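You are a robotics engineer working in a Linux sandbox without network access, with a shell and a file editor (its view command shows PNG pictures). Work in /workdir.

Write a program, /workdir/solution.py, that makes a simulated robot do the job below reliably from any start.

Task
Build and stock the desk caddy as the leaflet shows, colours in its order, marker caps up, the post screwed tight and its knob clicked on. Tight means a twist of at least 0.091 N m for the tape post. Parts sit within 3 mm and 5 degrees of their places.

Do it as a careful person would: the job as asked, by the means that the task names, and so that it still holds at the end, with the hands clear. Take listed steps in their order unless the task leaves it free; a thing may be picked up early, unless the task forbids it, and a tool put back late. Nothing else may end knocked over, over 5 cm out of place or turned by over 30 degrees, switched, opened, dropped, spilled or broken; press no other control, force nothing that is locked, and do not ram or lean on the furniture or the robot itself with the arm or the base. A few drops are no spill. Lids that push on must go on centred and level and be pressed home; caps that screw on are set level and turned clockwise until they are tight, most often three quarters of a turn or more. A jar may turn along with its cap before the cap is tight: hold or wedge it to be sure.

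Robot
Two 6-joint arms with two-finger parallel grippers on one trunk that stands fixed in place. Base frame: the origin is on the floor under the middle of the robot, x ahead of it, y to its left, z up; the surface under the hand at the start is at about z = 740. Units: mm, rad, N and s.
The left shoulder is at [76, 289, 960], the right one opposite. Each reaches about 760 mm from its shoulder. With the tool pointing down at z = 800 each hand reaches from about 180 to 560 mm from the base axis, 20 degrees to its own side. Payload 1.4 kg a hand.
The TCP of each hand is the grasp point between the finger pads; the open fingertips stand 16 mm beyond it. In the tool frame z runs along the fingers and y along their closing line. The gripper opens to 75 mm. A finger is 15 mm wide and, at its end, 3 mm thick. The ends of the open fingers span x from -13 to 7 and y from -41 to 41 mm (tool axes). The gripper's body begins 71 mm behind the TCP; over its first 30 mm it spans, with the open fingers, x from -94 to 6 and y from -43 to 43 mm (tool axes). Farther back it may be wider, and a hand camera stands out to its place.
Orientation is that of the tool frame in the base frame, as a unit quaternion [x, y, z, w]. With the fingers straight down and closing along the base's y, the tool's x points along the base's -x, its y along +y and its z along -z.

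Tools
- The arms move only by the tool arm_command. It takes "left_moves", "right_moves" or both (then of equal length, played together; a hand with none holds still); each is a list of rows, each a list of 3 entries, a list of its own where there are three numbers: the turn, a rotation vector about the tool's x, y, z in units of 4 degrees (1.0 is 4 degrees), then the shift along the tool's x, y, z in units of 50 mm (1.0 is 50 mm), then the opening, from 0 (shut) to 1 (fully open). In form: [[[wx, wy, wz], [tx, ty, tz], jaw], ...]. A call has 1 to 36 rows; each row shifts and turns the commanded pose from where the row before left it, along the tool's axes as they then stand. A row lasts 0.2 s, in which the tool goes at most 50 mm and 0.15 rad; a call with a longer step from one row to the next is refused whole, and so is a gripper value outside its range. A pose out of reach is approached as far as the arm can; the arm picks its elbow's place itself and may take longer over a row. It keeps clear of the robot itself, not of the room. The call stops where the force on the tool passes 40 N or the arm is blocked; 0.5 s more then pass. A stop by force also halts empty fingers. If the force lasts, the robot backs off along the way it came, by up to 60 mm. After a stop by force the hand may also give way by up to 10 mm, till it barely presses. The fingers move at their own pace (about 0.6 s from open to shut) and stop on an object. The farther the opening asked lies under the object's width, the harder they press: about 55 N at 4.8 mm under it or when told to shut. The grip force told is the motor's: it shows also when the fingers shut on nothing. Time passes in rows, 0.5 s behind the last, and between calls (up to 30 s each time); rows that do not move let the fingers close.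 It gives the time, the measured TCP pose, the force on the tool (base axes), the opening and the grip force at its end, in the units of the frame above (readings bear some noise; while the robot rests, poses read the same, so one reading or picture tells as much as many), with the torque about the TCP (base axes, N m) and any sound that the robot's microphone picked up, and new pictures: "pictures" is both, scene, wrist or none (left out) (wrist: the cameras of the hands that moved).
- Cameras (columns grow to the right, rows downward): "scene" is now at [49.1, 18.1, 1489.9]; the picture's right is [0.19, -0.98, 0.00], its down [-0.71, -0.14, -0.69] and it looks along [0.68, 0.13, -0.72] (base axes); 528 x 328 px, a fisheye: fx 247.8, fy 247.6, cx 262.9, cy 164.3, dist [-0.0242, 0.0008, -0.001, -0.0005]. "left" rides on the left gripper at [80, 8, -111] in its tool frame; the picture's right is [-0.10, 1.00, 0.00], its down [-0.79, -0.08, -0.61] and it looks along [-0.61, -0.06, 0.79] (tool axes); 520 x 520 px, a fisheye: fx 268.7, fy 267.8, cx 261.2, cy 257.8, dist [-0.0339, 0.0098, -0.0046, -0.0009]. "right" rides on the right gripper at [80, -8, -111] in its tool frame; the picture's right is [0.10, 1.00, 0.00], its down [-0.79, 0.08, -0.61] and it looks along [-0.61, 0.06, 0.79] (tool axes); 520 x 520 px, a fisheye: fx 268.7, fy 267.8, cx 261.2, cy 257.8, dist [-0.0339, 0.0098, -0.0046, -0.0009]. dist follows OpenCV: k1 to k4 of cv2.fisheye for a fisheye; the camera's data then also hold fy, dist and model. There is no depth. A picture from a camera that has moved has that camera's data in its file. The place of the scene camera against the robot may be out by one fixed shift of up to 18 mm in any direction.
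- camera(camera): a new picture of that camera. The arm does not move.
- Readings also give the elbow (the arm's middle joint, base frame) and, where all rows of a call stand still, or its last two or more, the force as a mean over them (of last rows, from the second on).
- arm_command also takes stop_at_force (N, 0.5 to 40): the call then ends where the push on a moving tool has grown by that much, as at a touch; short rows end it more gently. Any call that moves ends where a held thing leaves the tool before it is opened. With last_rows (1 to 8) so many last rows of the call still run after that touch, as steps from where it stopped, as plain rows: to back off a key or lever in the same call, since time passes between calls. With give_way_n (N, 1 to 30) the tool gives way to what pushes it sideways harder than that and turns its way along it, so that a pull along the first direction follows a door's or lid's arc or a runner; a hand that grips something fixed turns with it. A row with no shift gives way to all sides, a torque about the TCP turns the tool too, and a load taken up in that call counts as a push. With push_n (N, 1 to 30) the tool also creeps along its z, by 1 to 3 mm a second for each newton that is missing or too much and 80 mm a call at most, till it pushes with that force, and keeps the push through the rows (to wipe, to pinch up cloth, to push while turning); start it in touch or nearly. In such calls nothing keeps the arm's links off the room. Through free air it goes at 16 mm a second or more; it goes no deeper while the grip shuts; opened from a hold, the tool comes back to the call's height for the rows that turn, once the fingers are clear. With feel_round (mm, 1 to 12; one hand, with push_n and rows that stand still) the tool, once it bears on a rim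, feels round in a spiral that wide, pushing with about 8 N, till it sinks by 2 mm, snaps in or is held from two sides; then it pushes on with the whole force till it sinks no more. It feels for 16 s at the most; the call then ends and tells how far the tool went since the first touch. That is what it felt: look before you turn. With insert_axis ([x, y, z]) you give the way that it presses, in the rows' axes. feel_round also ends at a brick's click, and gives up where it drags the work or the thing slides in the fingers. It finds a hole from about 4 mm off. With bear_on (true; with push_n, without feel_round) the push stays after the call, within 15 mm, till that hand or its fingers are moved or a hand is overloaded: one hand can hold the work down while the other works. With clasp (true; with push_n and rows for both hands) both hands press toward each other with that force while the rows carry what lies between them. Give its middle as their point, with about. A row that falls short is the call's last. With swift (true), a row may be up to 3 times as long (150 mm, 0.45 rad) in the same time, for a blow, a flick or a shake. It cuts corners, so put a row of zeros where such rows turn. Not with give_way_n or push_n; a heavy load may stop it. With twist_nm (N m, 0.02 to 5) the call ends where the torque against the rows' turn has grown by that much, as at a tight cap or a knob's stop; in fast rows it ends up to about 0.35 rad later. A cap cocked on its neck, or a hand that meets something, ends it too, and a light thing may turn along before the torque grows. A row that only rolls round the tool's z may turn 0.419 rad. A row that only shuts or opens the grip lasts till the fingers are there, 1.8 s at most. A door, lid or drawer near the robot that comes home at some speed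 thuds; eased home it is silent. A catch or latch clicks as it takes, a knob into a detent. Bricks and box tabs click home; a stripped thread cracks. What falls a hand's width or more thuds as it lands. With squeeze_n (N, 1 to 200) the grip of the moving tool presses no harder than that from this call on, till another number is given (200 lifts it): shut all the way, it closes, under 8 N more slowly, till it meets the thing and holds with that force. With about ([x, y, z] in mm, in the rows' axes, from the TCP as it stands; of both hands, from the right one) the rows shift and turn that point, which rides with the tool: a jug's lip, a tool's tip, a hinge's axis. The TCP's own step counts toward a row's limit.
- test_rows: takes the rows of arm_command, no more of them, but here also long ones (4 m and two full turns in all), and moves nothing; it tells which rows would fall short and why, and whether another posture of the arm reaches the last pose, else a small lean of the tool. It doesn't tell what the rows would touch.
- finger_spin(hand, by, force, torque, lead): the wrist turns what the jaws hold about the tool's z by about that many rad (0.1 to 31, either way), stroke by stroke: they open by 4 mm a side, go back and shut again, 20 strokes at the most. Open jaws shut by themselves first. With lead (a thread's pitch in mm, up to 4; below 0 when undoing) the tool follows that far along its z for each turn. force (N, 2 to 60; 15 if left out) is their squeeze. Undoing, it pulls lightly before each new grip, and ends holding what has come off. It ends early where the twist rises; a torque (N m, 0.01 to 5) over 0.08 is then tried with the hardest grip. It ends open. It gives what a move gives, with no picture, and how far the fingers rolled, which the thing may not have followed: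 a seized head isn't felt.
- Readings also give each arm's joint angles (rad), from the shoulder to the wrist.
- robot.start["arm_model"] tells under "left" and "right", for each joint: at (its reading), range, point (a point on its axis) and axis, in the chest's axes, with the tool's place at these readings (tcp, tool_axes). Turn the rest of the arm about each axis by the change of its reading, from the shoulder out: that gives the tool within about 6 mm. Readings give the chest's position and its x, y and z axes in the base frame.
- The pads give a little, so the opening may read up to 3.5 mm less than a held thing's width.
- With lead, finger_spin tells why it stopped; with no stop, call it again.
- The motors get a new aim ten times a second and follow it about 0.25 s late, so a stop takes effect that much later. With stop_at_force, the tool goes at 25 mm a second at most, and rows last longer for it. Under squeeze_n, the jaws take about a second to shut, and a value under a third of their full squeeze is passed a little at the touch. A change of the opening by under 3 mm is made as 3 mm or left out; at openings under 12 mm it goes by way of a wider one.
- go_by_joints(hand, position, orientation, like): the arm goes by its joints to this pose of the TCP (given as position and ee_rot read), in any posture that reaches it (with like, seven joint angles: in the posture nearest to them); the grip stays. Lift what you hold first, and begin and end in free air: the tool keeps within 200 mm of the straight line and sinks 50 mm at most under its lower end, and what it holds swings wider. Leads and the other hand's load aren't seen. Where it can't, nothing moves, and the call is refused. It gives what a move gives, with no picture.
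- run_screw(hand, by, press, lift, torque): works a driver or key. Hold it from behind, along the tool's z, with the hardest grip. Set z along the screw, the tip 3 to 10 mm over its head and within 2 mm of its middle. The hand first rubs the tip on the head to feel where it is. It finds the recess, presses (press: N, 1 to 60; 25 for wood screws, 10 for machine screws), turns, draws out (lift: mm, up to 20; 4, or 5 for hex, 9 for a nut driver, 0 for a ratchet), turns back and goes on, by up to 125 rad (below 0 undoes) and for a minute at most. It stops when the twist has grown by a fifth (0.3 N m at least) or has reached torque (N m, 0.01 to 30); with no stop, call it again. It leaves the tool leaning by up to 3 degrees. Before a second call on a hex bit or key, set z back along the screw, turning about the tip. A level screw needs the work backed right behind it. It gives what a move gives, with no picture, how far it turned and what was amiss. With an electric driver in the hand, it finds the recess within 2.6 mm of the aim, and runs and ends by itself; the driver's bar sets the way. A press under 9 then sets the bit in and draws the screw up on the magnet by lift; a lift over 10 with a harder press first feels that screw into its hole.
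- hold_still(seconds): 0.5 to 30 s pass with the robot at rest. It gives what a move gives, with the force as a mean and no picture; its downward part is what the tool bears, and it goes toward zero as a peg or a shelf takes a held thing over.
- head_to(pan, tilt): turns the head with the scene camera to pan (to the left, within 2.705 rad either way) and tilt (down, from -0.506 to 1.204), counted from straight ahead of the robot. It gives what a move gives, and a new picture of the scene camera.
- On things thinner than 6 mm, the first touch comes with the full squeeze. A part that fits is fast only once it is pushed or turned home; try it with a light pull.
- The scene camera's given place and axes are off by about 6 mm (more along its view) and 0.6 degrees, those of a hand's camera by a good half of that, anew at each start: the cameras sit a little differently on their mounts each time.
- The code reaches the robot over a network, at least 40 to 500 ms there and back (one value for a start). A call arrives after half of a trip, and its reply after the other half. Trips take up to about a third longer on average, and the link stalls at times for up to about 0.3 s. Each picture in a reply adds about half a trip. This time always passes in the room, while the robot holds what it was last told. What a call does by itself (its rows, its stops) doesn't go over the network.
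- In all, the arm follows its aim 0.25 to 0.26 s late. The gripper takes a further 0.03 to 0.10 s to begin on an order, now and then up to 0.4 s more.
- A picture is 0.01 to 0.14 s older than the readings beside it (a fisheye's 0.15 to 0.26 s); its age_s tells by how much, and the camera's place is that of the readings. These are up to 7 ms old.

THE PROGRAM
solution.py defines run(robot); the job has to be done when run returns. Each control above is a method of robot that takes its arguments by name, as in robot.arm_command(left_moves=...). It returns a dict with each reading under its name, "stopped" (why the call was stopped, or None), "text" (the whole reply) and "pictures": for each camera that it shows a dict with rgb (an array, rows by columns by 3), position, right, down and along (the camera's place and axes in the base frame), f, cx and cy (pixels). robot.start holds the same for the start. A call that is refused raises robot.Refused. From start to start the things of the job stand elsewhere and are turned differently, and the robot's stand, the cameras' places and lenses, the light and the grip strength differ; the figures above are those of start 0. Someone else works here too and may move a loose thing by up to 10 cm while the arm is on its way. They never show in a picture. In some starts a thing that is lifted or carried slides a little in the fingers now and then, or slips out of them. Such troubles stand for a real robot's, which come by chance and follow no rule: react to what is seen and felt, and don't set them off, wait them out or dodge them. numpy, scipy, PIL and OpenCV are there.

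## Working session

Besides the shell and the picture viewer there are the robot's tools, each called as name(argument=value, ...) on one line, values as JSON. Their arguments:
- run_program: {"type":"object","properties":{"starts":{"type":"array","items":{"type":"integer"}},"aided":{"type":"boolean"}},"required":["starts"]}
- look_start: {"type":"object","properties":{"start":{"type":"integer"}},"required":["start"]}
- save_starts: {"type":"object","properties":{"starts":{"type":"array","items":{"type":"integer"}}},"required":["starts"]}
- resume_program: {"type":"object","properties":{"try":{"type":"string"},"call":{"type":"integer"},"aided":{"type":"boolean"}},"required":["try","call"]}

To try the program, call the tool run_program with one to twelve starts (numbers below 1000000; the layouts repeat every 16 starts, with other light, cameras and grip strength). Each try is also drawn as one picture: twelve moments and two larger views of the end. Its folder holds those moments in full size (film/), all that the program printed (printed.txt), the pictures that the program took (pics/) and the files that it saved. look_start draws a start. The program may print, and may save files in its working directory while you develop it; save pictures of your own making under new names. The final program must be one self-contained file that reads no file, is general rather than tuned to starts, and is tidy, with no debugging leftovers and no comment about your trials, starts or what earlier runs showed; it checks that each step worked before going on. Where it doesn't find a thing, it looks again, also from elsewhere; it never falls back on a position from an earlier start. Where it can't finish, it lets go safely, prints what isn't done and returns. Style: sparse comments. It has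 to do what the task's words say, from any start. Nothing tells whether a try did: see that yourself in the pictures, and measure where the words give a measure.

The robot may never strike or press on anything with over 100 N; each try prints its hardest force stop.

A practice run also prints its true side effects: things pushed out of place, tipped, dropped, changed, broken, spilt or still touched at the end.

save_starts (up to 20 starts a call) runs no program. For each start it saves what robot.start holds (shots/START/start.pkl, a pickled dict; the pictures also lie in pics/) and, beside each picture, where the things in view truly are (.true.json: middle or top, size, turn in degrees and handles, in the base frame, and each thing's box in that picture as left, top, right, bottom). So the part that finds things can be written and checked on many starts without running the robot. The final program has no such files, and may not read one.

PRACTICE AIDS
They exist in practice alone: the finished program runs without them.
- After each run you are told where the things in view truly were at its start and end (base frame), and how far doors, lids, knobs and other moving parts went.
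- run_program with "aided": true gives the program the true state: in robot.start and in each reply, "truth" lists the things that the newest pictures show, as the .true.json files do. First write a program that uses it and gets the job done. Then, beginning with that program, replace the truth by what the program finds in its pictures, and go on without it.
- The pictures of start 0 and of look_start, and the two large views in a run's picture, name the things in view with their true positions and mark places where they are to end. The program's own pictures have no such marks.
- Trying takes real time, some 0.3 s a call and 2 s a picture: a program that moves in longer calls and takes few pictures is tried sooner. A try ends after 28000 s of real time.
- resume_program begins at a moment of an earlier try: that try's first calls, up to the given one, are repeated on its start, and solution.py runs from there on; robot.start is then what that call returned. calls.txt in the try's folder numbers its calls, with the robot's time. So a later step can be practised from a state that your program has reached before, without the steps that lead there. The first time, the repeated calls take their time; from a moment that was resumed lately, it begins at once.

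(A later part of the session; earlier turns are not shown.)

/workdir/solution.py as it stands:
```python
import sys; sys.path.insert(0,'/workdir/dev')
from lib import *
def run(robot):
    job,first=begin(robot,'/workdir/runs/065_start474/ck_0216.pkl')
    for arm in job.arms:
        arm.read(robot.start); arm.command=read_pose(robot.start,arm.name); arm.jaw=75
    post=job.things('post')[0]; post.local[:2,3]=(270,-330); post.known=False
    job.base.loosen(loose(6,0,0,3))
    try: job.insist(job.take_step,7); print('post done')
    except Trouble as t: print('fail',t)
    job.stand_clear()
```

```bash
cd /workdir; cat dev/src/l_job.py; cat dev/lib.py
```

```text
# ---------------------------------------------------------------- the job

PLATE_X, PLATE_Z = GROOVE_X + (SLOTS[2] + SLOTS[3]) / 2, GROOVE_FLOOR + WALL_TOP - 6.3
POST_Z, THREAD = BASE_TOP - POST_FOOT, 4.3
Step = namedtuple("Step", "kind colour site insert slide", defaults=[0.0])
ATTEMPTS, FELT_HOME = 13, ("long wall", "knob")


class Job(Handler):
    def __init__(self, robot):
        super().__init__(robot)
        self.steps, self.placed = [], {}
        self.screwed, self.home = 0.0, set()

    def run(self):
        try:
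            self.prepare()
            checkpoint(self, 0)  #D
            self.build()
        except (Trouble, self.robot.Refused) as trouble:
            print("Giving up:", trouble)
        self.stand_clear()
        undone = [" ".join(filter(None, step[1::-1])) for i, step in enumerate(self.steps) if i not in self.placed]
        print("Not done: " + (", ".join(undone) or "everything") if undone or not self.steps else "The caddy is built and stocked.")

    def prepare(self):
        if self.steps: return  #D
        self.steps = self.list_steps(self.insist(self.read_leaflet, self.insist(self.survey)))

    def build(self):
        for _ in range(3):
            for i in range(len(self.steps)):
                if i not in self.placed:
                    self.insist(self.take_step, i)
                    checkpoint(self, i + 1)  #D
            self.insist(self.check_caddy)
            if len(self.placed) == len(self.steps):
                return

    def insist(self, task, *arguments):
        self.forget_mishaps()
        for self.attempt in range(ATTEMPTS):
            try:
                if self.attempt:
                    self.recover()
                return task(*arguments)
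            except Trouble as trouble:
                note("TROUBLE", trouble)  #D
                self.note_mishap()
                if self.attempt == ATTEMPTS - 1:
                    raise

    def stand_clear(self):
        def clear(arm):
            self.recover()
            if arm.held:
                self.let_go(arm, self.attempt < 2)
            self.step_aside(arm)
        for arm in self.arms:
            try:
                self.insist(clear, arm)
            except (Trouble, self.robot.Refused) as trouble:
                print(f"The {arm.name} hand is not clear:", trouble)

    def take_step(self, i):
        step = self.steps[i]
        things = [thing for thing in self.things(step.kind, step.colour) if thing not in self.placed.values()]
        for arm in self.arms:
            if arm.held:
                with suppress(Trouble):
                    self.second_look(arm)
            if arm.held and self.attempt == 8:
                self.lay_down(arm)
        if not any(arm.held for arm in self.arms):
            self.keep_track()
        for thing in [self.base] + [t.root() for t in things] + things:
            if not thing.known:
                self.find_again(thing, [step.site] * (thing in things))
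        there = [thing for thing in things if thing.parent is self.base and step.site.holds(thing, 3 + LEEWAY.get(step.kind, 0))]
        thing = there[0] if there and (step.kind not in FELT_HOME or there[0] in self.home) else self.install(step, things)
        if step.kind == "post":
            self.screw_tight(thing)
        self.placed[i] = thing

    def install(self, step, things):
        """Puts one of some like things in place; one that has left its rack goes first, as it may be in the way."""
        racks = [site.parent for site in self.berths.get(step.kind, [])]
        things = [thing for thing in things if thing.parent not in racks] or things
        arm, site = self.fetch(things, step.site.raised(step.slide), afresh=self.attempt % 3 == 2)
        thing = arm.held
        self.home.discard(thing)
        step.insert(arm, site)
        self.home.add(thing)
        site = site.raised(-step.slide)
        self.tell_ends(thing, [self.release(arm, site)])
        if not site.holds(thing, 3 + LEEWAY.get(thing.kind, 0)):
            raise Trouble(f"the {thing} does not sit right")
        return thing

    def check_caddy(self):
        """Looks at the caddy from several sides; what even a closer look doesn't bear out counts as not placed."""
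        votes = {i: set() for i in self.placed}
        for arm, tool in self.views(self.base.centre() + 40 * Z, 3):
            self.travel(arm, tool)
            self.sight(arm, self.base, loose(3, 0, 0, 2))
            for i, thing in self.placed.items():
                votes[i].add(vote(thing))
            note("final", *[f"{thing.kind[:4]}:{thing.match.edges:.2f}/{thing.match.share:.2f}/{vote(thing)}" for thing in self.placed.values() if thing.match])  #D
        note("OFFSETS", *[apply(inverse(self.steps[i].site.axes()), t.centre())[:2] for i, t in self.placed.items()])  #D
        note("doubts", [str(self.placed[i]) for i in votes if sum(votes[i]) < 0])  #D
        for i in votes:
            if sum(votes[i]) < 0 and not self.still_seated(self.placed[i]):
                del self.placed[i]
        note("errors", *[np.array(self.steps[i].site.error(thing)) for i, thing in self.placed.items()])  #D

    def corner_first(self, arm, site):
        """Sets one corner of a long wall into its groove, slides it to the end and lets the rest follow."""
        end = -np.sign(apply(inverse(arm.held.local), arm.camera.local[:3, 3])[0])
        depth, corner = site.top, 93.5 * end * X

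        def cornered(inward, aside, height, tilt):
            return shifted(turned(np.eye(4), end * tilt * DEG * Y, corner), (-end * inward, aside, height))
        self.approach(arm, site, cornered(5, 0, depth + OVER, 3.5))
        # The camera sees the wall edge-on and tells its height poorly, so the corner feels for the base beside the groove.
        aside = -9 * np.sign(site.local[1, 3])
        self.guide(arm, site, [cornered(5, aside * t, depth + OVER, 3.5) for t in (0.4, 0.8, 1)]
                   + [cornered(5, aside, depth + height, 3.5) for height in np.linspace(OVER, -7, 10)])
        error = (apply(site.offset(arm.held), corner) - corner)[2] - depth
        note("  touch", error, arm.force)  #D
        arm.held.local = shifted(arm.held.local, -error * arm.pose()[2, :3])
        self.guide(arm, site, [cornered(5, aside * t, depth + height, 3.5) for t, height in ((1, 0), (1, 3), (0.6, 3), (0.3, 3), (0.1, 3), (0, 2.5))])
        self.enter(arm, site, depth, "y", cornered(5, 0, 0, 3.5), corner)
        self.guide(arm, site, [cornered(inward, 0, -0.5, 3.5) for inward in np.linspace(4, -3.5, 7)]
                   + [cornered(-3.5 + 2.5 * t, 0.8 * np.sin(8 * np.pi * t), -3 * t, 3.5 * (1 - t)) for t in np.linspace(0, 1, 25)])
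        self.report(arm, site, "level")  #D
        # A late touch may only mean that the wall has turned between the pads.
        if site.offset(arm.held)[2, 3] > 2 + np.clip(-error - 1.5, 0, 2):
            raise Trouble("the long wall is not down in its groove")
        self.check_seat(arm, site)

    def straight_in(self, arm, site):
        self.lower(arm, site)
        self.check_seat(arm, site)

    def stand_in(self, arm, site):
        """For a thing with play in its place: pressing it down would push it aside."""
        self.lower(arm, site, -2)
        self.check_seat(arm, site)

    def let_slide(self, arm, site):
        """For a roll whose seat lies too deep for the fingers: it slides the last bit down the post."""
        self.lower(arm, site, 2)
        self.line(arm, site.pose() @ inverse(arm.held.local), free=False)

    def drop_in(self, arm, site):
        """For a thing that slides the last bit and has play in its place: it is centred first, against the joints' friction."""
        self.lower(arm, site, 0)
        aim = np.zeros(3)
        for tolerance in np.linspace(0.5, 1.2, 8):
            aside = site.offset(arm.held)[:3, 3] * (1, 1, 0)
            if norm(aside) < tolerance:
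                break
            aim -= 0.4 * aside / max(norm(aside), 1)
            self.guide(arm, site, [frame(aim)])
            self.report(arm, site, "centred")  #D

    def click_on(self, arm, site):
        self.sounds = ""
        self.lower(arm, site, -2)
        q = arm.angles()
        for newtons in range(6, 48, 4):
            pressed = self.follow(arm, [q, q], False, newtons)
            self.report(arm, site, f"press {newtons}")  #D
            if "snap" in self.sounds or "click" in self.sounds:
                return
            if not pressed:
                break
        raise Trouble("the knob has not clicked")

    def stroke(self, arm, post, grasp, tools, piece, newtons, limit):
        """Grips the post, turns it till the twist passes a limit, lets go and turns back; gives the twists on the way."""
        foot, twists = post.pose()[:3, 3], []
        self.sync(arm)
        self.settle(arm, shifted(tools[0], foot))
        self.shut_on(arm, post, grasp)
        foot = np.append(foot[:2], (arm.pose() @ inverse(grasp.tool))[2, 3])
        self.trace(arm, shifted(tools[[0, 0]], foot), False, newtons)
        for i in range(1, len(tools), piece):
            self.trace(arm, shifted(tools[i:i + piece], foot), False, newtons)
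            twists.append(arm.torque[2])
            aside = (apply(arm.pose(), PAD) - foot) * (1, 1, 0)
            if twists[-1] > limit or norm(aside) > 6:
                break
        note("  twists", np.array(twists) * 100, "aside", aside, "force", arm.force)  #D
        self.screwed -= rotvec(tools[:i + piece][-1, :3, :3] @ tools[0, :3, :3].T)[2]
        self.relax(arm)
        self.set_jaw(arm, grasp.opening)
        self.trace(arm, shifted(tools[:i + piece][::-1], foot + aside))
        post.loosen(loose(0.1, 0.7, 0.1, 0))
        self.base.loosen(loose(0, 0, 0, 5), foot)
        self.sight(arm, self.base, loose(3, 0, 0, 1))
        return twists

    def screw_tight(self, post):
        """Turns the post till two strokes running meet a firm twist. Pressing down keeps the base from turning along."""
        arm, grasp, tools = best_arc(self.arms, post)
        note("arc", arm.name, "lean", np.degrees(np.arccos(-grasp.tool[2, 2])), len(tools))  #D
        arm.jaw = grasp.opening
        self.travel(arm, shifted(tools[0], post.pose()[:3, 3] + 32 * Z))
        self.sight(arm, self.base, loose(2, 0, 0, 1))
        free, firm = [0.08] * 3, 0
        for _ in range(60):
            limit = np.median(free) + 0.22
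            before = yaw_of(self.base.pose())  #D
            twists = self.stroke(arm, post, grasp, tools, *((1, 15) if self.screwed > 600 * DEG else (3, 4)), limit)
            note("  post", post.local[:3, 3], "base", self.base.pose()[:3, 3], "dragged", wrap(before - yaw_of(self.base.pose())) / DEG, "screwed", self.screwed / DEG)  #D
            free += twists[:-3]
            firm = firm + 1 if twists[-1] > limit and (not firm or len(twists) < 4) else 0
            if firm == 2 and self.screwed > 270 * DEG:
                return self.line(arm, shifted(arm.pose(), 40 * Z), 8)
            if firm == 2:
                while self.screwed > -90 * DEG:
                    self.stroke(arm, post, grasp, tools[::-1], len(tools), 2, np.inf)
                self.screwed = 0.0
                raise Trouble("the post was cocked")
        raise Trouble("the post does not get tight")

    def list_steps(self, order):
        def at(x, y, z, *entries, yaw=0.0):
            return Site(self.base, flat(x, y, z, yaw), entries)
        far_first = sorted((GROOVE_Y, -GROOVE_Y), key=lambda y: -apply(self.base.pose(), y * Y)[0])
        steps = [Step("long wall", None, at(GROOVE_X, y, GROOVE_FLOOR, (BASE_TOP - GROOVE_FLOOR, "y")), self.corner_first) for y in far_first]
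        steps += [Step("cross wall", None, at(GROOVE_X + x, 0, BASE_TOP, (50.8, "x"), (25.6, "y"), yaw=np.pi / 2), self.straight_in) for x in SLOTS]
        steps.append(Step("plate", None, at(PLATE_X, 0, PLATE_Z, (21.3, "x"), (6.3, "y")), self.straight_in))
        steps.append(Step("post", None, at(STUD_X, 0, POST_Z + THREAD, (10, "xy")), self.straight_in))
        for i, colour in enumerate(order["roll"]):
            z = BASE_TOP + i * ROLL_HEIGHT
            steps.append(Step("roll", colour, at(STUD_X, 0, z, (POST_Z + POST_LENGTH - z, "xy")), *[(self.straight_in,), (self.let_slide, ROLL_HEIGHT)][i == 0]))
        steps.append(Step("knob", None, at(STUD_X, 0, POST_Z + POST_LENGTH, (10.5, "xy")), self.click_on))
        for colour, a, b in zip(order["memo"], SLOTS, SLOTS[1:]):
            steps.append(Step("memo", colour, at(GROOVE_X + (a + b) / 2, 0, BASE_TOP, (65.8, "x"), (50.8, "y")), self.drop_in, 16.0))
        return steps + [Step("marker", colour, at(PLATE_X + x, 0, BASE_TOP, (60.5, "xy")), self.stand_in) for colour, x in zip(order["marker"], HOLES)]
import sys,glob,pickle,time,os
sys.path.insert(0,'/workdir/dev')
for _f in sorted(glob.glob('/workdir/dev/src/*.py')): exec(compile(open(_f).read(),_f,'exec'))
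from PIL import Image
np.set_printoptions(precision=2,suppress=True,linewidth=200)
def save(im,path): Image.fromarray(np.clip(np.asarray(im),0,255).astype(np.uint8)).save(path)
def tile(ims,n):
    ims=list(ims); h=max(i.shape[0] for i in ims); w=max(i.shape[1] for i in ims)
    ims=[np.pad(i,((0,h-i.shape[0]),(0,w-i.shape[1]),(0,0))) for i in ims]
    while len(ims)%n: ims.append(ims[0]*0)
    return np.vstack([np.hstack(ims[i:i+n]) for i in range(0,len(ims),n)])
def survey_log(s): return pickle.load(open(glob.glob(f'/workdir/runs/01[01]_start{s}')[0]+'/log.pkl','rb'))
def draw(world,pic,bodies=None,k=2,gam=0.7,box=None,col=(255,0,0)):
    im=cv2.resize((255*(pic.rgb/255.)**gam).astype(np.uint8),None,fx=k,fy=k,interpolation=cv2.INTER_CUBIC)
    if bodies is None:
        bodies=world.present()+[f for a in world.arms if a.camera is pic.camera for f in a.fingers]
    for o in (world.outlines(pic,bodies) if bodies else []):
        for u in (o.uv+.5)*k-.5: cv2.circle(im,(int(round(u[0])),int(round(u[1]))),1 if k>3 else 0,col,-1)
    if box is not None: im=im[max(0,int(box[1]*k)):int(box[3]*k),max(0,int(box[0]*k)):int(box[2]*k)]
    return np.ascontiguousarray(np.rot90(im,2)) if pic.rgb.shape[0]==520 else im
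def yaw_of(T): return np.arctan2(T[1,0],T[0,0])
def truth_of(r):
    T={}
    for t in r.get('truth',[]): T.setdefault(t['name'],[]).append(t)
    return T
def tpose(ts,z=740):
    c=np.mean([t['centre'] for t in ts],0); return flat(c[0],c[1],z,ts[0]['yaw']*DEG)
# ---- dev harness
LOG={'f':None,'n':0,'calls':0}
def note(*a):
    if LOG['f']: print('[%d]'%LOG['calls'],*[fmt(x) for x in a],file=LOG['f'],flush=True)
def fmt(x):
    if isinstance(x,Match): return '<e%.2f c%.2f s%.2f n%d%s>'%(x.edges,x.colour,x.share,x.count,'' if x.fits else ' NO')
    if isinstance(x,(float,np.floating)): return '%.2f'%x
    if isinstance(x,np.ndarray): return '('+' '.join('%.1f'%v for v in x.ravel())+')'
    return x
WATCH=set()
def record(job,tool,r):
    with open('stiff.pkl','ab') as f:
        for a in job.arms: pickle.dump((LOG['calls'],tool,a.side,joints_for(a.side,a.command)[0],joints_for(a.side,read_pose(r,a.name))[0],r[a.name+'_force'],r[a.name+'_wrist_torque'],r.get(a.name+'_mean force'),r['stopped']),f)
def odd(tool,r):
    new=[k for k in r if not k.startswith(('left','right','chest','head')) and k not in('stopped','text','clock','pictures','truth')]
    if new: note('ODD',{k:r[k] for k in new})
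    for t in r.get('truth',[]):
        if t['name'] in WATCH: note('TRUTH',t)
    if r['stopped']: note('STOPPED',r['stopped'])
def snap(job,pic):
    if LOG['f']:
        ok,png=cv2.imencode('.png',pic.rgb)
        d=dict(f=pic.focus[0],fy=pic.focus[1],cx=pic.middle[0],cy=pic.middle[1],dist=pic.distortion)
        pickle.dump((job.world,pic.camera,d,png),open('ov/%04d.pkl'%LOG['calls'],'wb'))
def unsnap(run,call,start='*'):
    w,cam,d,png=pickle.load(open(glob.glob(f'/workdir/runs/{run:03d}_start{start}/ov/{call:04d}.pkl')[0],'rb'))
    d['rgb']=cv2.imdecode(png,1); return w,Picture(d,cam)
def show(job,pic):
    if LOG['f']:
        cv2.imwrite('ov/%04d.jpg'%LOG['calls'],draw(job.world,pic,k=2)[...,::-1],[cv2.IMWRITE_JPEG_QUALITY,92])
class Counted:
    def __init__(s,robot): s.r=robot; s.start=robot.start; s.Refused=robot.Refused; s.last=robot.start
    def __getattr__(s,n):
        def f(**k):
            LOG['calls']+=1; s.last=getattr(s.r,n)(**k)
            if s.last.get('truth') and s.last.get('pictures'):
                with open('truth.pkl','ab') as g: pickle.dump((LOG['calls'],s.last['truth']),g)
            return s.last
        return f
def checkpoint(job,tag):
    r,job.robot=job.robot,None; pickle.dump((LOG['calls'],tag,job),open('ck_%04d.pkl'%LOG['calls'],'wb')); job.robot=r; note('=== checkpoint',tag)
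def begin(robot,ck=None):
    LOG['f']=open('log.txt','w'); LOG['calls']=0; os.makedirs('ov',exist_ok=True); robot=Counted(robot)
    if ck is None: return Job(robot),0
    LOG['calls'],tag,job=pickle.load(open(ck,'rb')); job.robot=robot; return job,tag

ROLL_COLOURS,MEMO_COLOURS,MARKER_COLOURS=(PALETTES[k] for k in('roll','memo','marker'))

# ---- practice-only faults
import traceback
class Faulty(Job):
    drops={}; moves={}; twists={}
    def now(s): return min(i for i in range(99) if i not in s.placed)
    def follow(s,arm,qs,free=True,newtons=0.0):
        if arm.held and traceback.extract_stack()[-2].name=='travel' and s.now() in s.drops:
            k=max(2,int(len(qs)*s.drops.pop(s.now()))); super().follow(arm,qs[:k]); note('TROUBLE (injected drop)',arm.held,arm.held.centre())
            arm.jaw=min(75,arm.width+25); s.play(arm,arm.rows([arm.command]*3),squeeze_n=200); arm.jaw=0; s.play(arm,arm.rows([arm.command]*5),squeeze_n=20); qs=qs[k:]
        return super().follow(arm,qs,free,newtons)
    def shove(s,t):
        rng=np.random.default_rng(s.now()); O=Obstacles(s.arms[0],t.family(),other_arm=False)
        for _ in range(300):
            d=rng.uniform(25,90)*rot(Z,rng.uniform(0,7))@X; T=shifted(turned(t.local,rng.normal()*0.2*Z,t.centre()),d)
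            if O.tree.query(apply(T,t.shape.skin))[0].min()>12 and 230<T[0,3]<620: t.local=T; note('TROUBLE (injected move)',t,d); return
    def fetch(s,things,site,afresh):
        m=s.moves.pop(s.now(),None)
        if m: s.shove(s.base if m=='base' else things[0].root())
        arm,site=super().fetch(things,site,afresh)
        k=s.twists.pop(s.now(),None)
        if k: arm.held.local=turned(arm.held.local,k*DEG*Y,PAD); note('TROUBLE (injected pivot)',k)
        return arm,site
def start_number(): return int(os.getcwd().split('start')[-1])
def faulty(job,drops={},moves={},twists={}):
    job.__class__=Faulty; job.twists=dict(twists); job.drops=dict(drops); job.moves=dict(moves); return job
class Probing(Job):
    def take_step(s,i):
        if not s.attempt and i not in s.placed:
            st=s.steps[i]; g=s.world.add(st.kind,s.things(st.kind,st.colour)[0].colour,s.base,st.site.local,loose(1,1.5,1,1)); g.known=False
            try: note('PROBE absent',g,s.still_seated(g))
            finally: s.world.things.remove(g)
        super().take_step(i)
        t=s.placed[i]; t.known=False
        try: note('PROBE present',t,s.still_seated(t))
        finally: t.known=True
    def check_caddy(s):
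        super().check_caddy()
        if not getattr(s,'forced',0):
            s.forced=1
            for i in (1,3,8,13): s.placed.pop(i).known=False
```

```bash
cd /workdir; cp solution.py tmp/harness474.py; cp dev/old/solution_063.py solution.py; grep -n -i "post\|peg" dev/src/b_parts.py; cat dev/src/i_rig.py
```

```text
8:POST_RADIUS, POST_LENGTH, POST_FOOT, KNOB_RADIUS = 13.2, 67.0, 1.8, 18.6
77:def post_shape():
78:    r, h = POST_RADIUS, POST_LENGTH
79:    shape = Shape().lathe([(r - 0.5, POST_FOOT), (r, POST_FOOT + 0.5), (r, h - 3), (r - 2.3, h)]).fill(rod(0 * Z, 3 * Z, 6))
80:    shape.circle(r - 0.5, POST_FOOT, -1).circle(r - 2.3, h, 1)
151:    "post": post_shape(), "knob": knob_shape(), "roll": roll_shape(), "memo": memo_shape(), "marker": marker_shape(),
168:    "post": [resting("post", X, 2 * np.pi), resting("post", Z, 0)], "knob": [resting("knob", Z, 0)], "roll": [resting("roll", Z, 0)],
# ---------------------------------------------------------------- the robot

HEAD_TILT = 1.05


def tool_pose(side, place, yaw=0.0, lean=0.0, roll=0.0):
    """A pose of the left hand, or its mirror image for the right: turned, leaning forward and rolled by so many degrees."""
    return frame(np.multiply(place, (1, side, 1)), rot(Z, side * yaw * DEG) @ rot(Y, -lean * DEG) @ rot(X, -side * roll * DEG) @ DOWN)


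ASIDE, SHOWING = ((190, 500, 1010), 50), ((370, 90, 1010), 0, 20)


class Rig:
    """Moves the arms and takes pictures, keeping the estimate up to date."""

    def __init__(self, robot):
        self.robot, self.world = robot, World()
        self.arms = [Arm(self.world, name, robot.start) for name in ("left", "right")]
        self.head, self.sounds, self.errand, self.attempt = None, "", None, 0

    def call(self, tool, **arguments):
        reply = getattr(self.robot, tool)(**arguments)
        odd(tool, reply); record(self, tool, reply)  #D
        self.sounds += str(reply.get("heard")) * ("heard" in reply)
        for arm in self.arms:
            arm.read(reply)
        if reply["stopped"]:
            for arm in self.arms:
                if arm.name + "_moves" in arguments:
                    self.lose_command(arm)
        for arm in self.arms:
            if arm.held and (arm.width < arm.grasp.width / 2 - 1 or "left the tool" in str(reply["stopped"]) and arm.name + "_moves" in arguments):
                thing, arm.held = arm.held, None
                thing.parent, thing.local, thing.known = None, shifted(thing.pose(), (TABLE - thing.lowest()) * Z), False
                raise Trouble(f"the {thing} has slipped out of the hand")
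        return reply

    def lose_command(self, arm):
        """After a stop the robot goes on from about where the hand is."""
        arm.command = linkage(arm.side, arm.q)[0]

    def other(self, arm):
        return self.arms[arm is self.arms[0]]

    def look(self, arm=None):
        """Takes in a picture of a hand's camera, or of the head's."""
        if arm:
            reply = self.call("arm_command", **{arm.name + "_moves": arm.rows([arm.command])}, pictures="wrist")
            picture = Picture(reply["pictures"][arm.name], arm.camera)
        else:
            data = (self.robot.camera(camera="scene") if self.head else self.call("head_to", pan=0, tilt=HEAD_TILT))["pictures"]["scene"]
            self.head = self.head or Body(self.world, "camera", None, None, camera_pose(data), loose(11, 11, 0.6, 0.6))
            picture = Picture(data, self.head)
        snap(self, picture)  #D
        self.world.look(picture)
        show(self, picture)  #D
        return picture

    def sync(self, arm):
        """Makes the commanded pose exactly known again; the hand has to be in free air."""
        here = linkage(arm.side, np.clip(arm.q + arm.trim, JOINT_LOW + 0.01, JOINT_HIGH - 0.01))[0]
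        with suppress(self.robot.Refused):
            self.call("go_by_joints", hand=arm.name, position=here[:3, 3].tolist(), orientation=Rotation.from_matrix(here[:3, :3]).as_quat().tolist())
            arm.command, arm.push = here, np.zeros(6)

    def play(self, arm, rows, **options):
        """Runs rows; False if the robot has stopped them."""
        for i in range(0, len(rows), 36):
            if self.call("arm_command", **{arm.name + "_moves": rows[i:i + 36]}, **options)["stopped"]:
                return False
        return True

    def follow(self, arm, qs, free=True, newtons=0.0):
        """Takes the joints through a series of angles, one row each."""
        done = self.play(arm, arm.rows(arm.lead(qs, newtons)) + arm.rows([arm.command]))
        if done and free and np.abs(arm.aim - arm.q).max() > 0.06:
            note("SHORT", (arm.aim - arm.q) * 1000)  #D
            self.lose_command(arm)
            arm.berth += 4
            return False
        if done and free:
            arm.learn()
        return done

    def trace(self, arm, tools, free=True, newtons=0.0):
        return self.follow(arm, arm.joints_to(np.array(tools))[0], free, newtons)

    def line(self, arm, tool, stride=12.0, free=True):
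        """Moves the tool straight to a pose, slowing down at the end."""
        start = arm.pose()
        step = twist(inverse(start) @ tool)
        length = max(norm(step[:3]), 250 * norm(step[3:]), 0.1)
        left = np.r_[np.arange(9, length, stride)[::-1], 5, 2.5, 1, 0]
        return self.trace(arm, [blend(tool, start, t) for t in left[left < length] / length], free)

    def settle(self, arm, tool):
        for tolerance in (1.5, 2, 3, 6):
            if not self.line(arm, tool, 8):
                break
            note("   settle", arm.pose()[:3, 3] - tool[:3, 3])  #D
            if norm(arm.pose()[:3, 3] - tool[:3, 3]) < tolerance:
                return
        raise Trouble(f"the {arm.name} hand has met something")

    def bodies(self, arm):
        """The convex bodies that go with a hand as it moves."""
        load = carried(arm.held, arm.held.local) if arm.held else []
        return hand_solids(arm.width if arm.held else max(arm.width, arm.jaw)) + load

    def travel(self, arm, tool, alone=True):
        """Takes the tool to a pose, round everything in the way."""
        if alone:
            self.step_aside(self.other(arm))
        self.errand = arm, tool
        self.sync(arm)
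        goal = arm.joints_to(tool)[0]
        path = plan_path(arm, goal, self.bodies(arm))
        if path is None:
            raise Trouble(f"no free way for the {arm.name} hand")
        ending = goal + np.outer((0.45, 0.2, 0.07, 0), np.r_[[arm.angles()], path][-2] - goal)
        if not self.follow(arm, np.r_[path[:-1], ending]):
            raise Trouble(f"the {arm.name} hand was stopped on its way")

    def note_mishap(self):
        if self.errand:
            self.errand[0].mishaps.append(self.errand[1])
        self.errand = None

    def forget_mishaps(self):
        self.errand = None
        for arm in self.arms:
            arm.mishaps.clear()

    def is_aside(self, arm):
        return norm(arm.pose()[:3, 3] - tool_pose(arm.side, *ASIDE)[:3, 3]) < 40

    def step_aside(self, arm):
        if not self.is_aside(arm):
            self.sync(arm)
            path = plan_path(arm, arm.joints_to(tool_pose(arm.side, *ASIDE))[0], self.bodies(arm))
            if path is None or not self.follow(arm, path):
                raise Trouble(f"the {arm.name} hand can't get out of the way")

    def set_jaw(self, arm, opening, squeeze=200):
        arm.jaw = float(opening)
        self.play(arm, arm.rows([arm.command] * (5 if squeeze < 200 else 2)), squeeze_n=squeeze)

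    def relax(self, arm):
        """Takes the command back to where the hand is, so that it presses on nothing."""
        arm.push = np.zeros(6)
        self.play(arm, arm.rows([linkage(arm.side, arm.q + arm.trim)[0]]))
```

```bash
cd /workdir; cat runs/066_start474/log.txt | head -60; cat dev/ed.py; cat dev/dry.py | head -60
```

```text
[233] find again post (0.4) (-0.0 1.0 0.0 191.0 -0.0 -0.0 1.0 -392.6 1.0 0.0 0.0 753.2)
[233] ends post 29.97 3.05
[233] plan post right -0.48 lean 70.00 (11.3 0.0 56.1) (270.0 -281.4 753.2) 
[235] SHORT (150.5 27.4 140.0 -110.5 62.1 273.2)
[235] TROUBLE the right hand was stopped on its way
[238] TROUBLE no hand can bring the post
[256] find again post (0.4) (-0.0 1.0 0.0 191.6 -0.0 -0.0 1.0 -394.0 1.0 0.0 0.0 753.2)
[256] ends post 57.31 7.18
[256] TROUBLE no hand can bring the post
[270] find again post (0.4) (-0.0 1.0 0.0 190.9 -0.0 -0.0 1.0 -393.6 1.0 0.0 0.0 753.2)
[270] ends post 53.86 2.51
[270] TROUBLE no hand can bring the post
[284] find again post (0.4) (-0.0 1.0 0.0 191.0 -0.0 -0.0 1.0 -394.0 1.0 0.0 0.0 753.2)
[284] ends post 58.10 4.47
[284] TROUBLE no hand can bring the post
[298] find again post (0.4) (-0.0 1.0 0.0 190.4 -0.0 -0.0 1.0 -395.3 1.0 0.0 0.0 753.2)
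[298] ends post 56.29 3.49
[298] TROUBLE no hand can bring the post
[312] find again post (0.5) (-0.0 1.0 0.0 190.4 -0.0 -0.0 1.0 -395.8 1.0 0.0 0.0 753.2)
[312] ends post 55.34 1.28
[312] TROUBLE no hand can bring the post
[326] find again post (0.5) (-0.0 1.0 -0.0 193.1 -0.0 -0.0 -1.0 -329.3 -1.0 -0.0 0.0 753.2)
[326] ends post 1.63 59.27
[326] TROUBLE no hand can bring the post
[340] find again post (0.5) (-0.0 1.0 0.1 190.9 -0.0 -0.1 1.0 -394.2 1.0 0.0 0.0 753.2)
[340] ends post 57.49 1.73
[340] TROUBLE no hand can bring the post
[354] find again post (0.5) (-0.0 1.0 0.0 191.4 -0.0 -0.0 1.0 -395.5 1.0 0.0 0.0 753.2)
[354] ends post 54.85 3.36
[354] TROUBLE no hand can bring the post
[368] find again post (0.5) (0.0 -1.0 0.1 191.1 0.0 0.1 1.0 -393.1 -1.0 -0.0 0.0 753.2)
[368] ends post 52.42 1.90
[368] plan post right -0.45 lean 70.00 (11.3 0.0 56.1) (270.0 -358.6 753.2) 
[371]   sight post <e0.73 c0.00 s0.83 n131>
[373]     miss post <e0.27 c0.00 s0.90 n143 NO> 1 far 157.24
[373]   sight post <e0.77 c0.05 s0.85 n136>
[374] SHORT (-3.5 12.7 46.6 -66.8 0.6 1.9)
[374] TROUBLE the right hand has met something
[377] TROUBLE no hand can bring the post
[395] find again post (0.4) (-0.0 1.0 0.1 177.7 -0.0 -0.1 1.0 -391.3 1.0 0.0 0.0 753.2)
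[395] ends post 54.07 2.79
[395] TROUBLE no hand can bring the post
def sub(f,a,b,n=1):
    f='/workdir/dev/src/'+f; s=open(f).read(); assert a in s,(f,a); open(f,'w').write(s.replace(a,b,n))
def between(f,a,b,new):
    f='/workdir/dev/src/'+f; s=open(f).read(); i=s.index(a); j=len(s) if b is None else s.index(b,i+1); open(f,'w').write(s[:i]+new+s[j:])
from lib import *
import lib,traceback
lib.record=lambda *a:None
class Mock:
    class Refused(Exception): pass
    def __init__(s,start):
        s.start=start; s.T={n:read_pose(start,n) for n in('left','right')}; s.w={'left':75.,'right':75.}; s.grip=10; s.rows=0; s.calls=0; s.hits=[]
    def reply(s):
        r={'stopped':None,'heard':'snap'}; s.calls+=1
        for n in s.T:
            r[n+'_position']=s.T[n][:3,3]; r[n+'_ee_rot']=Rotation.from_matrix(s.T[n][:3,:3]).as_quat(); r[n+'_gripper_width']=s.w[n]
            r[n+'_force']=r[n+'_wrist_torque']=(0,0,0.6); r[n+'_grip_force']=0
        return r
    def go_by_joints(s,hand,position,orientation):
        s.T[hand]=frame(position,Rotation.from_quat(orientation).as_matrix()); return s.reply()
    def arm_command(s,**k):
        for n in s.T:
            for w,t,j in k.get(n+'_moves',[]):
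                s.T[n]=s.T[n]@frame(np.array(t)*50,rot(np.array(w)*4*DEG,1.0)); s.w[n]=j*75 if j else s.grip; s.rows+=1
        return s.reply()
class Dry(Job):
    def look(s,arm=None): pass
    def sight(s,*a,**k): pass
    def check_seat(s,*a): pass
    def watch_load(s,*a): pass
    def shut_on(s,arm,thing,grasp): s.robot.grip=grasp.width-1; super().shut_on(arm,thing,grasp)
    def follow(s,arm,qs,free=True,newtons=0):
        e=ease(arm,arm.true_pose(np.array(qs)))[0].min()
        if e<-0.16: note('UNREACH',e,traceback.extract_stack()[-3].name); s.warn.append('U%.2f'%e)
        return super().follow(arm,qs,free,0)
def load(n,jitter=None):
    start=survey_log(16+n)[-1][2]; job=Dry(Mock(start)); job.warn=[]; w=job.world
    for a in job.arms:
        a.band=np.zeros(6); a.learn=lambda:None; a.errors[PLAY]=0
    L=pickle.load(open(f'../tmp/lay{n}.pkl','rb')); todo=list(w.things)
    for k,c,kn,p,l in L:
        t=next(t for t in todo if t.kind==k); todo.remove(t); t.colour=c if k in('roll','memo','marker') else t.colour; t.local=l; t.known=kn
    job.mind_wall(); job.mind_edges(); job.screwed=5.0; return job
ORDER=dict(roll=("purple","orange","black","white"),memo=("yellow","pink"),marker=("red","blue","green"))
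lib.checkpoint=lambda *a:None
def run(n,verbose=False,shake=None):
    job=load(n); out=[]; t0=time.time(); LOG['f']=sys.stdout if verbose else None
    if shake: shake(job)
    plan=job.plan
    def logged(*a,**k):
        p=plan(*a,**k); out.append('%s%s%.1f/%d%s'%(p.thing.kind[:2],p.arm.name[0].upper(),p.score,np.degrees(np.arccos(-p.grasp.tool[2,2])),'*'*bool(p.stopover)+'H'*bool(p.takes))); return p
    job.plan=logged
    for arm in job.arms: job.step_aside(arm)
    job.steps=job.list_steps(ORDER)
    for i,step in enumerate(job.steps):
        try:
            job.take_step(i)
        except Trouble as e:
            out.append('!!%s!!'%str(e).replace('no hand can bring the','NO').replace("can't be had the right way",'LOOP')); t=next(t for t in job.things(step.kind,step.colour) if t not in job.placed.values())
            for a in job.arms:
                a.held=None; a.command=job.robot.T[a.name]=tool_pose(a.side,*ASIDE); a.read(job.robot.reply())
            t.put(job.base,step.site.local,np.zeros(6)); job.placed[i]=t
    try: job.check_caddy(); job.stand_clear()
    except Trouble as e: out.append('!!end %s'%e)
    print(n,'%.0fs'%(time.time()-t0),*[o for i,o in enumerate(out) if ('a' in sys.argv or o[0] in '!a' or '*' in o or float(o[3:].split('/')[0])<1.05) and '-3' not in o],*job.warn,flush=True)
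```

```bash
cd /workdir; sed -n 1,20p dev/src/b_parts.py; sed -n 74,100p dev/src/b_parts.py; sed -n 145,178p dev/src/b_parts.py; cat dev/src/j_lookout.py
```

```text
# ---------------------------------------------------------------- parts

TABLE = 740.0
BASE_TOP, GROOVE_FLOOR, GROOVE_X, GROOVE_Y, STUD_X = 13.5, 7.5, -37.3, 25.0, 106.5
WALL_TOP, SLOTS = 56.8, (-81.7, -52.6, -23.6, 81.7)
HOLES = (-32.0, 0.0, 32.0)
RACK_FLOOR, LONG_RACK, CROSS_RACK, MARKER_RACK = 4.0, (-21, 21), (-57, -19, 19, 57), (-46, 0, 46)
POST_RADIUS, POST_LENGTH, POST_FOOT, KNOB_RADIUS = 13.2, 67.0, 1.8, 18.6
ROLL_HEIGHT, MARKER_RADIUS = 15.0, 6.45
LEAFLET_SIZE, LEAFLET_LEAN, LEAFLET_DEPTH = (427.0, 304.0), 29.5 * DEG, 192.0
PALETTES = {"roll": ("black", "orange", "purple", "white"), "memo": ("pink", "yellow"), "marker": ("blue", "green", "red")}
# Where the leaflet's panels draw the parts of a kind, in the order of their places on the caddy.
DRAWN = {
    "roll": [[(-21.8, 131.7), (-21.8, 146.7), (79.8, 135.3), (79.8, 150)]],
    "memo": [[(18.8, 66.3), (26.8, 64.7)], [(116.8, 46.3), (127.2, 46.3)]],
    "marker": [[(-64.5, 62.3), (-55.8, 61.3), (-47.2, 59.7)], [(36.8, 69.7), (46.5, 68), (55.5, 66)]],
}
UPRIGHT = (X, Z, -Y)
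FULL_OPENING = 75.0
DECK_CORNER, MAST = (165, 430, 860), (-50, 0)
    return shape.paint(np.r_[grid((-43, -21, 0, 21, 43), (-21, 21), [16]), grid((-16, 16), [0], [16])], Z)


def post_shape():
    r, h = POST_RADIUS, POST_LENGTH
    shape = Shape().lathe([(r - 0.5, POST_FOOT), (r, POST_FOOT + 0.5), (r, h - 3), (r - 2.3, h)]).fill(rod(0 * Z, 3 * Z, 6))
    shape.circle(r - 0.5, POST_FOOT, -1).circle(r - 2.3, h, 1)
    shape.lathe([(3.9, h), (3.9, h + 9), (2.9, h + 10.2)]).circle(2.9, h + 10.2, 1)
    for z in (8, 24, 40, 54):
        shape.paint(r * spokes(10) + z * Z, spokes(10))
    return shape


def knob_shape():
    r = KNOB_RADIUS
    shape = Shape().lathe([(r - 0.4, 0), (r, 0.8), (r, 10.5), (14.9, 17.4), (5.9, 19.6)])
    shape.circle(r - 0.4, 0, -1).circle(4.1, 0, -1, hole=True).circle(14.9, 17.4, 1)
    return shape.paint(9 * spokes(8) + 19 * Z, Z).paint(11 * spokes(8), -Z).paint(r * spokes(8) + 6 * Z, spokes(8))


def roll_shape():
    shape = Shape().cylinder(21, 0, ROLL_HEIGHT).circle(14.4, ROLL_HEIGHT, 1, hole=True)
    return shape.paint(18.8 * spokes(16) + ROLL_HEIGHT * Z, Z).paint(21 * spokes(16) + 7.5 * Z, spokes(16))


def memo_shape():
    shape = Shape().box((-10.35, -20.8, 0), (10.35, 20.8, 77.8)).paint(grid((-5, 5), (-15, 0, 15), [77.8]), Z)
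    return shape.fill(corners((-96, -18, -104), (-70, 18, -80)))


LEAFLET_PLANE = frame(R=rot(Y, LEAFLET_LEAN) @ np.array([-Y, Z, -X]).T)
SHAPES = {
    "base": base_shape(), "long wall": long_wall_shape(), "cross wall": cross_wall_shape(), "plate": plate_shape(),
    "post": post_shape(), "knob": knob_shape(), "roll": roll_shape(), "memo": memo_shape(), "marker": marker_shape(),
    "long rack": rack_shape(103, 38, 15.3, LONG_RACK, 94), "cross rack": rack_shape(48.2, 74.2, 15, CROSS_RACK, 39.5),
    "marker rack": rack_shape(69.5, 21.8, 34.3),
    "leaflet": leaflet_shape(), "left finger": finger_shape(-1), "right finger": finger_shape(1), "palm": palm_shape(),
}


def resting(kind, up, period):
    """The pose of a part that rests on the table at the origin with one of its axes up, and the turns to try."""
    shape = SHAPES[kind]
    R = np.eye(3) if up[2] > 0.5 else rot(X, np.pi) if up[2] < -0.5 else rot(np.cross(up, Z), np.pi / 2)
    place = -R @ shape.centre * (1, 1, 0) + (TABLE - (shape.points @ R[2]).min()) * Z
    return frame(place, R), np.arange(0, period + 1e-6, (6 if shape.radius > 80 else 12) * DEG)


USUAL_RESTS = {
    "leaflet": [(frame((0, 0, TABLE)), np.arange(-30, 31, 5) * DEG)],
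    "post": [resting("post", X, 2 * np.pi), resting("post", Z, 0)], "knob": [resting("knob", Z, 0)], "roll": [resting("roll", Z, 0)],
    **{kind: [resting(kind, Z, 2 * np.pi)] for kind in ("base", "long rack")},
    **{kind: [resting(kind, Z, np.pi)] for kind in ("cross rack", "marker rack", "plate", "memo")},
}
OTHER_RESTS = {
    "long wall": [resting("long wall", Y, 2 * np.pi), resting("long wall", Z, np.pi)],
    "cross wall": [resting("cross wall", Y, 2 * np.pi), resting("cross wall", Z, np.pi)],
    "plate": [resting("plate", -Z, np.pi), resting("plate", Y, 2 * np.pi)], "marker": [resting("marker", X, 2 * np.pi)],
    "knob": [resting("knob", X, 2 * np.pi), resting("knob", -Z, 0)],
    "roll": [resting("roll", X, np.pi)], "memo": [resting("memo", up, np.pi) for up in (X, Y)],
}
# ---------------------------------------------------------------- keeping track of things

SURVEY = (((340, 430, 960), 10, 0, 0), ((470, 400, 960), -15, 22, 10), ((440, 170, 990), 15, 20, -10), ((330, 170, 950), -35, 0, 0))
LANDMARKS = ("leaflet", "base", "long rack", "cross rack", "marker rack", "plate")
LOOKOUTS = grid((300, 520), (-420, -140, 140, 420), [TABLE])
IN_RACK = loose(0.5, 0.1, 0.5, 0.3)
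RACKS = {
    "long wall": ("long rack", "teal", grid([0], LONG_RACK, [RACK_FLOOR]), (11.3, "y")),
    "cross wall": ("cross rack", "cream", grid([0], CROSS_RACK, [RACK_FLOOR]), (11.0, "xy")),
    "marker": ("marker rack", PALETTES["marker"], grid(MARKER_RACK, [0], [RACK_FLOOR]), (30.3, "xy")),
}


class Site(namedtuple("Site", "parent local entries", defaults=[()])):
    """A place for a thing, on another or on the table. Its entries are the heights over it at which the thing
    has to find its way in, each with the directions in which the fit is close."""

    @property
    def top(self):
        return self.entries[0][0] if self.entries else 0.0

    def pose(self):
        return self.local if self.parent is None else self.parent.pose() @ self.local

    def axes(self):
        return (np.eye(4) if self.parent is None else self.parent.pose()) @ frame(self.local[:3, 3])

    def off_by(self, offsets):
        """The poses of a thing that is off this place by some motions, given in upright axes."""
        return self.axes() @ offsets @ frame(R=self.local[:3, :3])

    def offset(self, thing):
        return inverse(self.axes()) @ thing.pose() @ frame(R=self.local[:3, :3].T)

    def raised(self, height):
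        return Site(self.parent, shifted(self.local, height * Z), [(entry - height, way) for entry, way in self.entries])

    def turned(self, symmetry):
        return self._replace(local=self.local @ symmetry)

    def error(self, thing):
        """How far a thing is from here, in mm and degrees. It may seem a little too deep, but can't be."""
        offsets = inverse(self.pose() @ SYMMETRIES[thing.kind]) @ thing.pose()
        offset = offsets[np.argmax(offsets[:, 0, 0])]
        tilt = angle_between(offset[:3, 2], Z) if len(offsets) > 2 else norm(rotvec(offset[:3, :3]))
        away = apply(offset, thing.shape.centre) - thing.shape.centre
        return norm(away + np.clip(-away[2], 0, 3) * Z), tilt / DEG

    def holds(self, thing, mm=3.0, degrees=5.0):
        return thing.known and np.all(np.less(self.error(thing), (mm, degrees)))


def seen(thing):
    """Whether the last picture shows a thing beyond doubt. Shade hides colours, but a groove has the edges of a wall."""
    match = thing.match
    if (match is None or match.share < 0.2) and any(seen(part) and part.match.count > 40 for part in thing.family()[1:]):
        return True
    return match is not None and match.fits and (match.colour > 0.08 or match.edges > 0.6 and thing.kind != "long wall")


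def vote(thing):
    """1 if the last picture bears a thing out, -1 if it speaks against it, 0 if too little of it shows."""
    share = thing.match.share if thing.match else 0.0
    return int(share > 0.15) if seen(thing) else -int(share > 0.3)


class Lookout(Rig):
    def __init__(self, robot):
        super().__init__(robot)
        add, self.berths, self.table = self.world.add, {}, None
        for kind, colour in (("leaflet", "white"), ("base", "wood"), ("plate", "wood"), ("post", "wood"), ("knob", "teal"),
                             *[("memo", PALETTES["memo"])] * 2, *[("roll", PALETTES["roll"] + ("grey",))] * 4):
            add(kind, colour)
        for kind, (rack, colour, places, entry) in RACKS.items():
            rack = add(rack, "grey")
            self.berths[kind] = [Site(rack, frame(place) @ turn, [entry]) for place in places for turn in SPINS[::12 if kind == "long wall" else 24]]
            for place in places:
                add(kind, colour, rack, frame(place), IN_RACK)
        self.base, rack = self.things("base")[0], self.things("long rack")[0]
        self.berths["cross wall"] += [Site(rack, frame(place), [(11.3, "y")]) for place in grid((-50, 50), LONG_RACK, [RACK_FLOOR])]

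    def things(self, kind, colour=None):
        return [thing for thing in self.world.things if thing.kind == kind and colour in (None, thing.colour)]

    def look(self, arm=None):
        picture = super().look(arm)
        for thing in self.world.things:
            if thing.parent is None and thing.match and thing.match.share > 0.7:
                thing.misses = 0 if thing.match.fits or thing.match.colour > 0.3 else thing.misses + 1
                if thing.misses: note("    miss", thing, thing.match, thing.misses, "far", norm(thing.centre() - picture.eye))  #D
        return picture

    def survey(self):
        """Finds all things; gives the pictures taken."""
        for arm in self.arms:
            self.step_aside(arm)
        pictures = [self.look()]
        self.find_missing(pictures, LANDMARKS)
        self.world.look(pictures[0])
        self.mind_wall()
        for arm in self.arms:
            for view, arm.jaw in zip(SURVEY, (FULL_OPENING, 35, 35, FULL_OPENING)):
                self.travel(arm, tool_pose(arm.side, *view))
                pictures.append(self.look(arm))
            self.step_aside(arm)
        search = Search(self.world, pictures)
        for thing in self.world.present():
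            if thing.kind in LANDMARKS[1:]:
                search.revise(thing)
        if not self.find_missing(pictures, USUAL_RESTS):
            pictures += [picture for point in LOOKOUTS for picture in self.inspect(point, 1)]
            if not self.find_missing(pictures, USUAL_RESTS):
                raise Trouble("not found: " + ", ".join(thing.kind for thing in self.world.things if not thing.known))
        self.mind_wall()
        self.mind_edges()
        for thing in self.world.things:
            self.tell_ends(thing, pictures)
        search = Search(self.world, pictures)
        for kind, colours in PALETTES.items():
            search.name_colours(self.things(kind), colours)
        return pictures

    def mind_wall(self):
        """The leaflet's stand backs on the wall of the room."""
        leaflet = self.things("leaflet")[0]
        self.world.back_wall = leaflet.pose()[0, 3] + LEAFLET_DEPTH if leaflet.known else WORK_AREA[1][0] - 150

    def mind_edges(self):
        """The table is only known to reach as far as things rest on it."""
        places = [thing.centre()[:2] for thing in self.world.things]
        self.table = np.min(places, 0) + 10, np.max(places, 0) - 10

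    def tell_ends(self, thing, pictures):
        """Makes sure which end is which of a long wall, or of the post where it lies."""
        if thing.kind == "long wall" or thing.kind == "post" and thing.pose()[2, 2] < 0.7:
            for count in (2, 4):
                if Search(self.world, pictures).face_right(thing):
                    return
                pictures = pictures + self.inspect(thing.centre(), count)
            Search(self.world, pictures).face_right(thing)

    def find_missing(self, pictures, kinds):
        search = Search(self.world, pictures)
        for kind in sorted(kinds, key=(LANDMARKS + ("memo", "knob", "post", "roll")).index):
            if not all(thing.known for thing in self.things(kind)):
                search.find(self.things(kind))
                note("find", kind, np.array(search.last) * 100)  #D
        return all(thing.known for thing in self.world.things)

    def read_leaflet(self, pictures):
        """The order of the colours of each kind."""
        leaflet = self.things("leaflet")[0]
        for _ in range(3):
            search = Search(self.world, pictures)
            readings = {kind: search.read_order(leaflet, DRAWN[kind], colours) for kind, colours in PALETTES.items()}
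            note("leaflet", readings)  #D
            if min(clearness for _, clearness in readings.values()) > 0.1:
                return {kind: order for kind, (order, _) in readings.items()}
            pictures = pictures + self.inspect(apply(leaflet.pose() @ LEAFLET_PLANE, (20, 90, 0)))
        raise Trouble("the leaflet can't be read")

    def keep_track(self):
        """Follows up loose things that no longer show where they were."""
        self.look()
        for thing in self.world.present():
            if thing.parent is None and thing.misses >= 2:
                thing.loosen(loose(4, 0, 0, 3))
                self.inspect(thing.centre(), 1)
                note("check", thing, thing.match)  #D
                if not seen(thing):
                    try:
                        self.find_again(thing)
                    except Trouble:
                        thing.known, thing.misses = True, -1000

    def views(self, point, count, way=np.zeros(3)):
        """Free hands, and poses in which their cameras see a place from different sides, or along some way past the other hand."""
        turns = np.array([tool_pose(1, (0, 0, 0), yaw, lean) for yaw in range(-180, 180, 20) for lean in (0, 20, 40)])
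        options = []
        for arm in self.arms:
            if not arm.held:
                eye = arm.camera.local[:3, 3]
                tools = np.concatenate([shifted(turns, point - turns[:, :3, :3] @ (eye + far * unit((-0.3, 0, 0.95)))) for far in (270, 340)])
                eases, qs = ease(arm, tools)
                use = np.flatnonzero((eases > 0.1) & (tools[:, 2, 3] > TABLE + 140) & (arm.mishaps_at(tools) == 0))
                gaps = Obstacles(arm, other_arm=way.any()).gaps(qs[use], hand_solids(FULL_OPENING)) if len(use) else []
                for i in use[np.greater(gaps, 20)]:
                    sight = point - apply(tools[i], eye)
                    merit = eases[i] - norm(sight) / 150 + 5 * abs(unit(sight) @ way) + 3 * in_view(arm, tools[i], point)
                    options.append((merit, arm, tools[i], unit(sight)))
        chosen = []
        for _ in range(count if options else 0):
            chosen.append(max(options, key=lambda o: o[0] + 3 * min((norm(o[3] - c[3]) for c in chosen), default=0)))
        return sorted([view[1:3] for view in chosen], key=lambda view: view[0].side)

    def inspect(self, point, count=3):
        pictures = []
        for arm, tool in self.views(point, count):
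            arm.jaw = FULL_OPENING
            self.travel(arm, tool)
            pictures.append(self.look(arm))
        return pictures

    def still_seated(self, thing):
        """Whether a half-hidden thing shows in its rack or on the caddy after all."""
        votes = 0
        for arm, tool in self.views(thing.centre(), 3):
            arm.jaw = FULL_OPENING
            self.travel(arm, tool)
            thing.root().loosen(loose(1, 0, 0, 1))
            thing.known = True
            self.look(arm)
            note("  seated?", thing, thing.match)  #D
            thing.known, votes = False, votes + vote(thing)
        thing.known = votes > 0
        return thing.known

    def find_again(self, thing, sites=()):
        """Looks for a thing that is not where it was: first near there, then all over the table."""
        last = np.append(thing.centre()[:2], TABLE + 20)
        stuck = [site.raised(height).pose() for site in sites for height in np.arange(site.top, 0, -10)]
        stuck += [shifted(thing.pose(), (TABLE + height - thing.lowest()) * Z) for height in range(0, 81, 8)]
        sites = [*sites, *self.berths.get(thing.kind, [])]
        pictures, thing.known = [], False
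        for points, area in (([last], (last[:2] - 150, last[:2] + 150)), (LOOKOUTS, WORK_AREA)):
            for point in points:
                pictures += self.inspect(point, 3 if len(points) == 1 else 1)
            for arm in self.arms:
                self.step_aside(arm)
            pictures.append(self.look())
            search = Search(self.world, pictures)
            search.find_fallen(thing, area, [site.pose() for site in sites if site.parent.known], stuck)
            note("find again", thing, np.array(search.last), thing.known and thing.pose()[:3])  #D
            if thing.known:
                self.tell_ends(thing, pictures)
                for site in sites:
                    if site.holds(thing):
                        thing.put(site.parent, site.local, loose(1, 1.5, 1.5, 1.5))
            if thing.known or thing.parent and self.still_seated(thing):
                return
        raise Trouble(f"the {thing} is nowhere to be seen")
```

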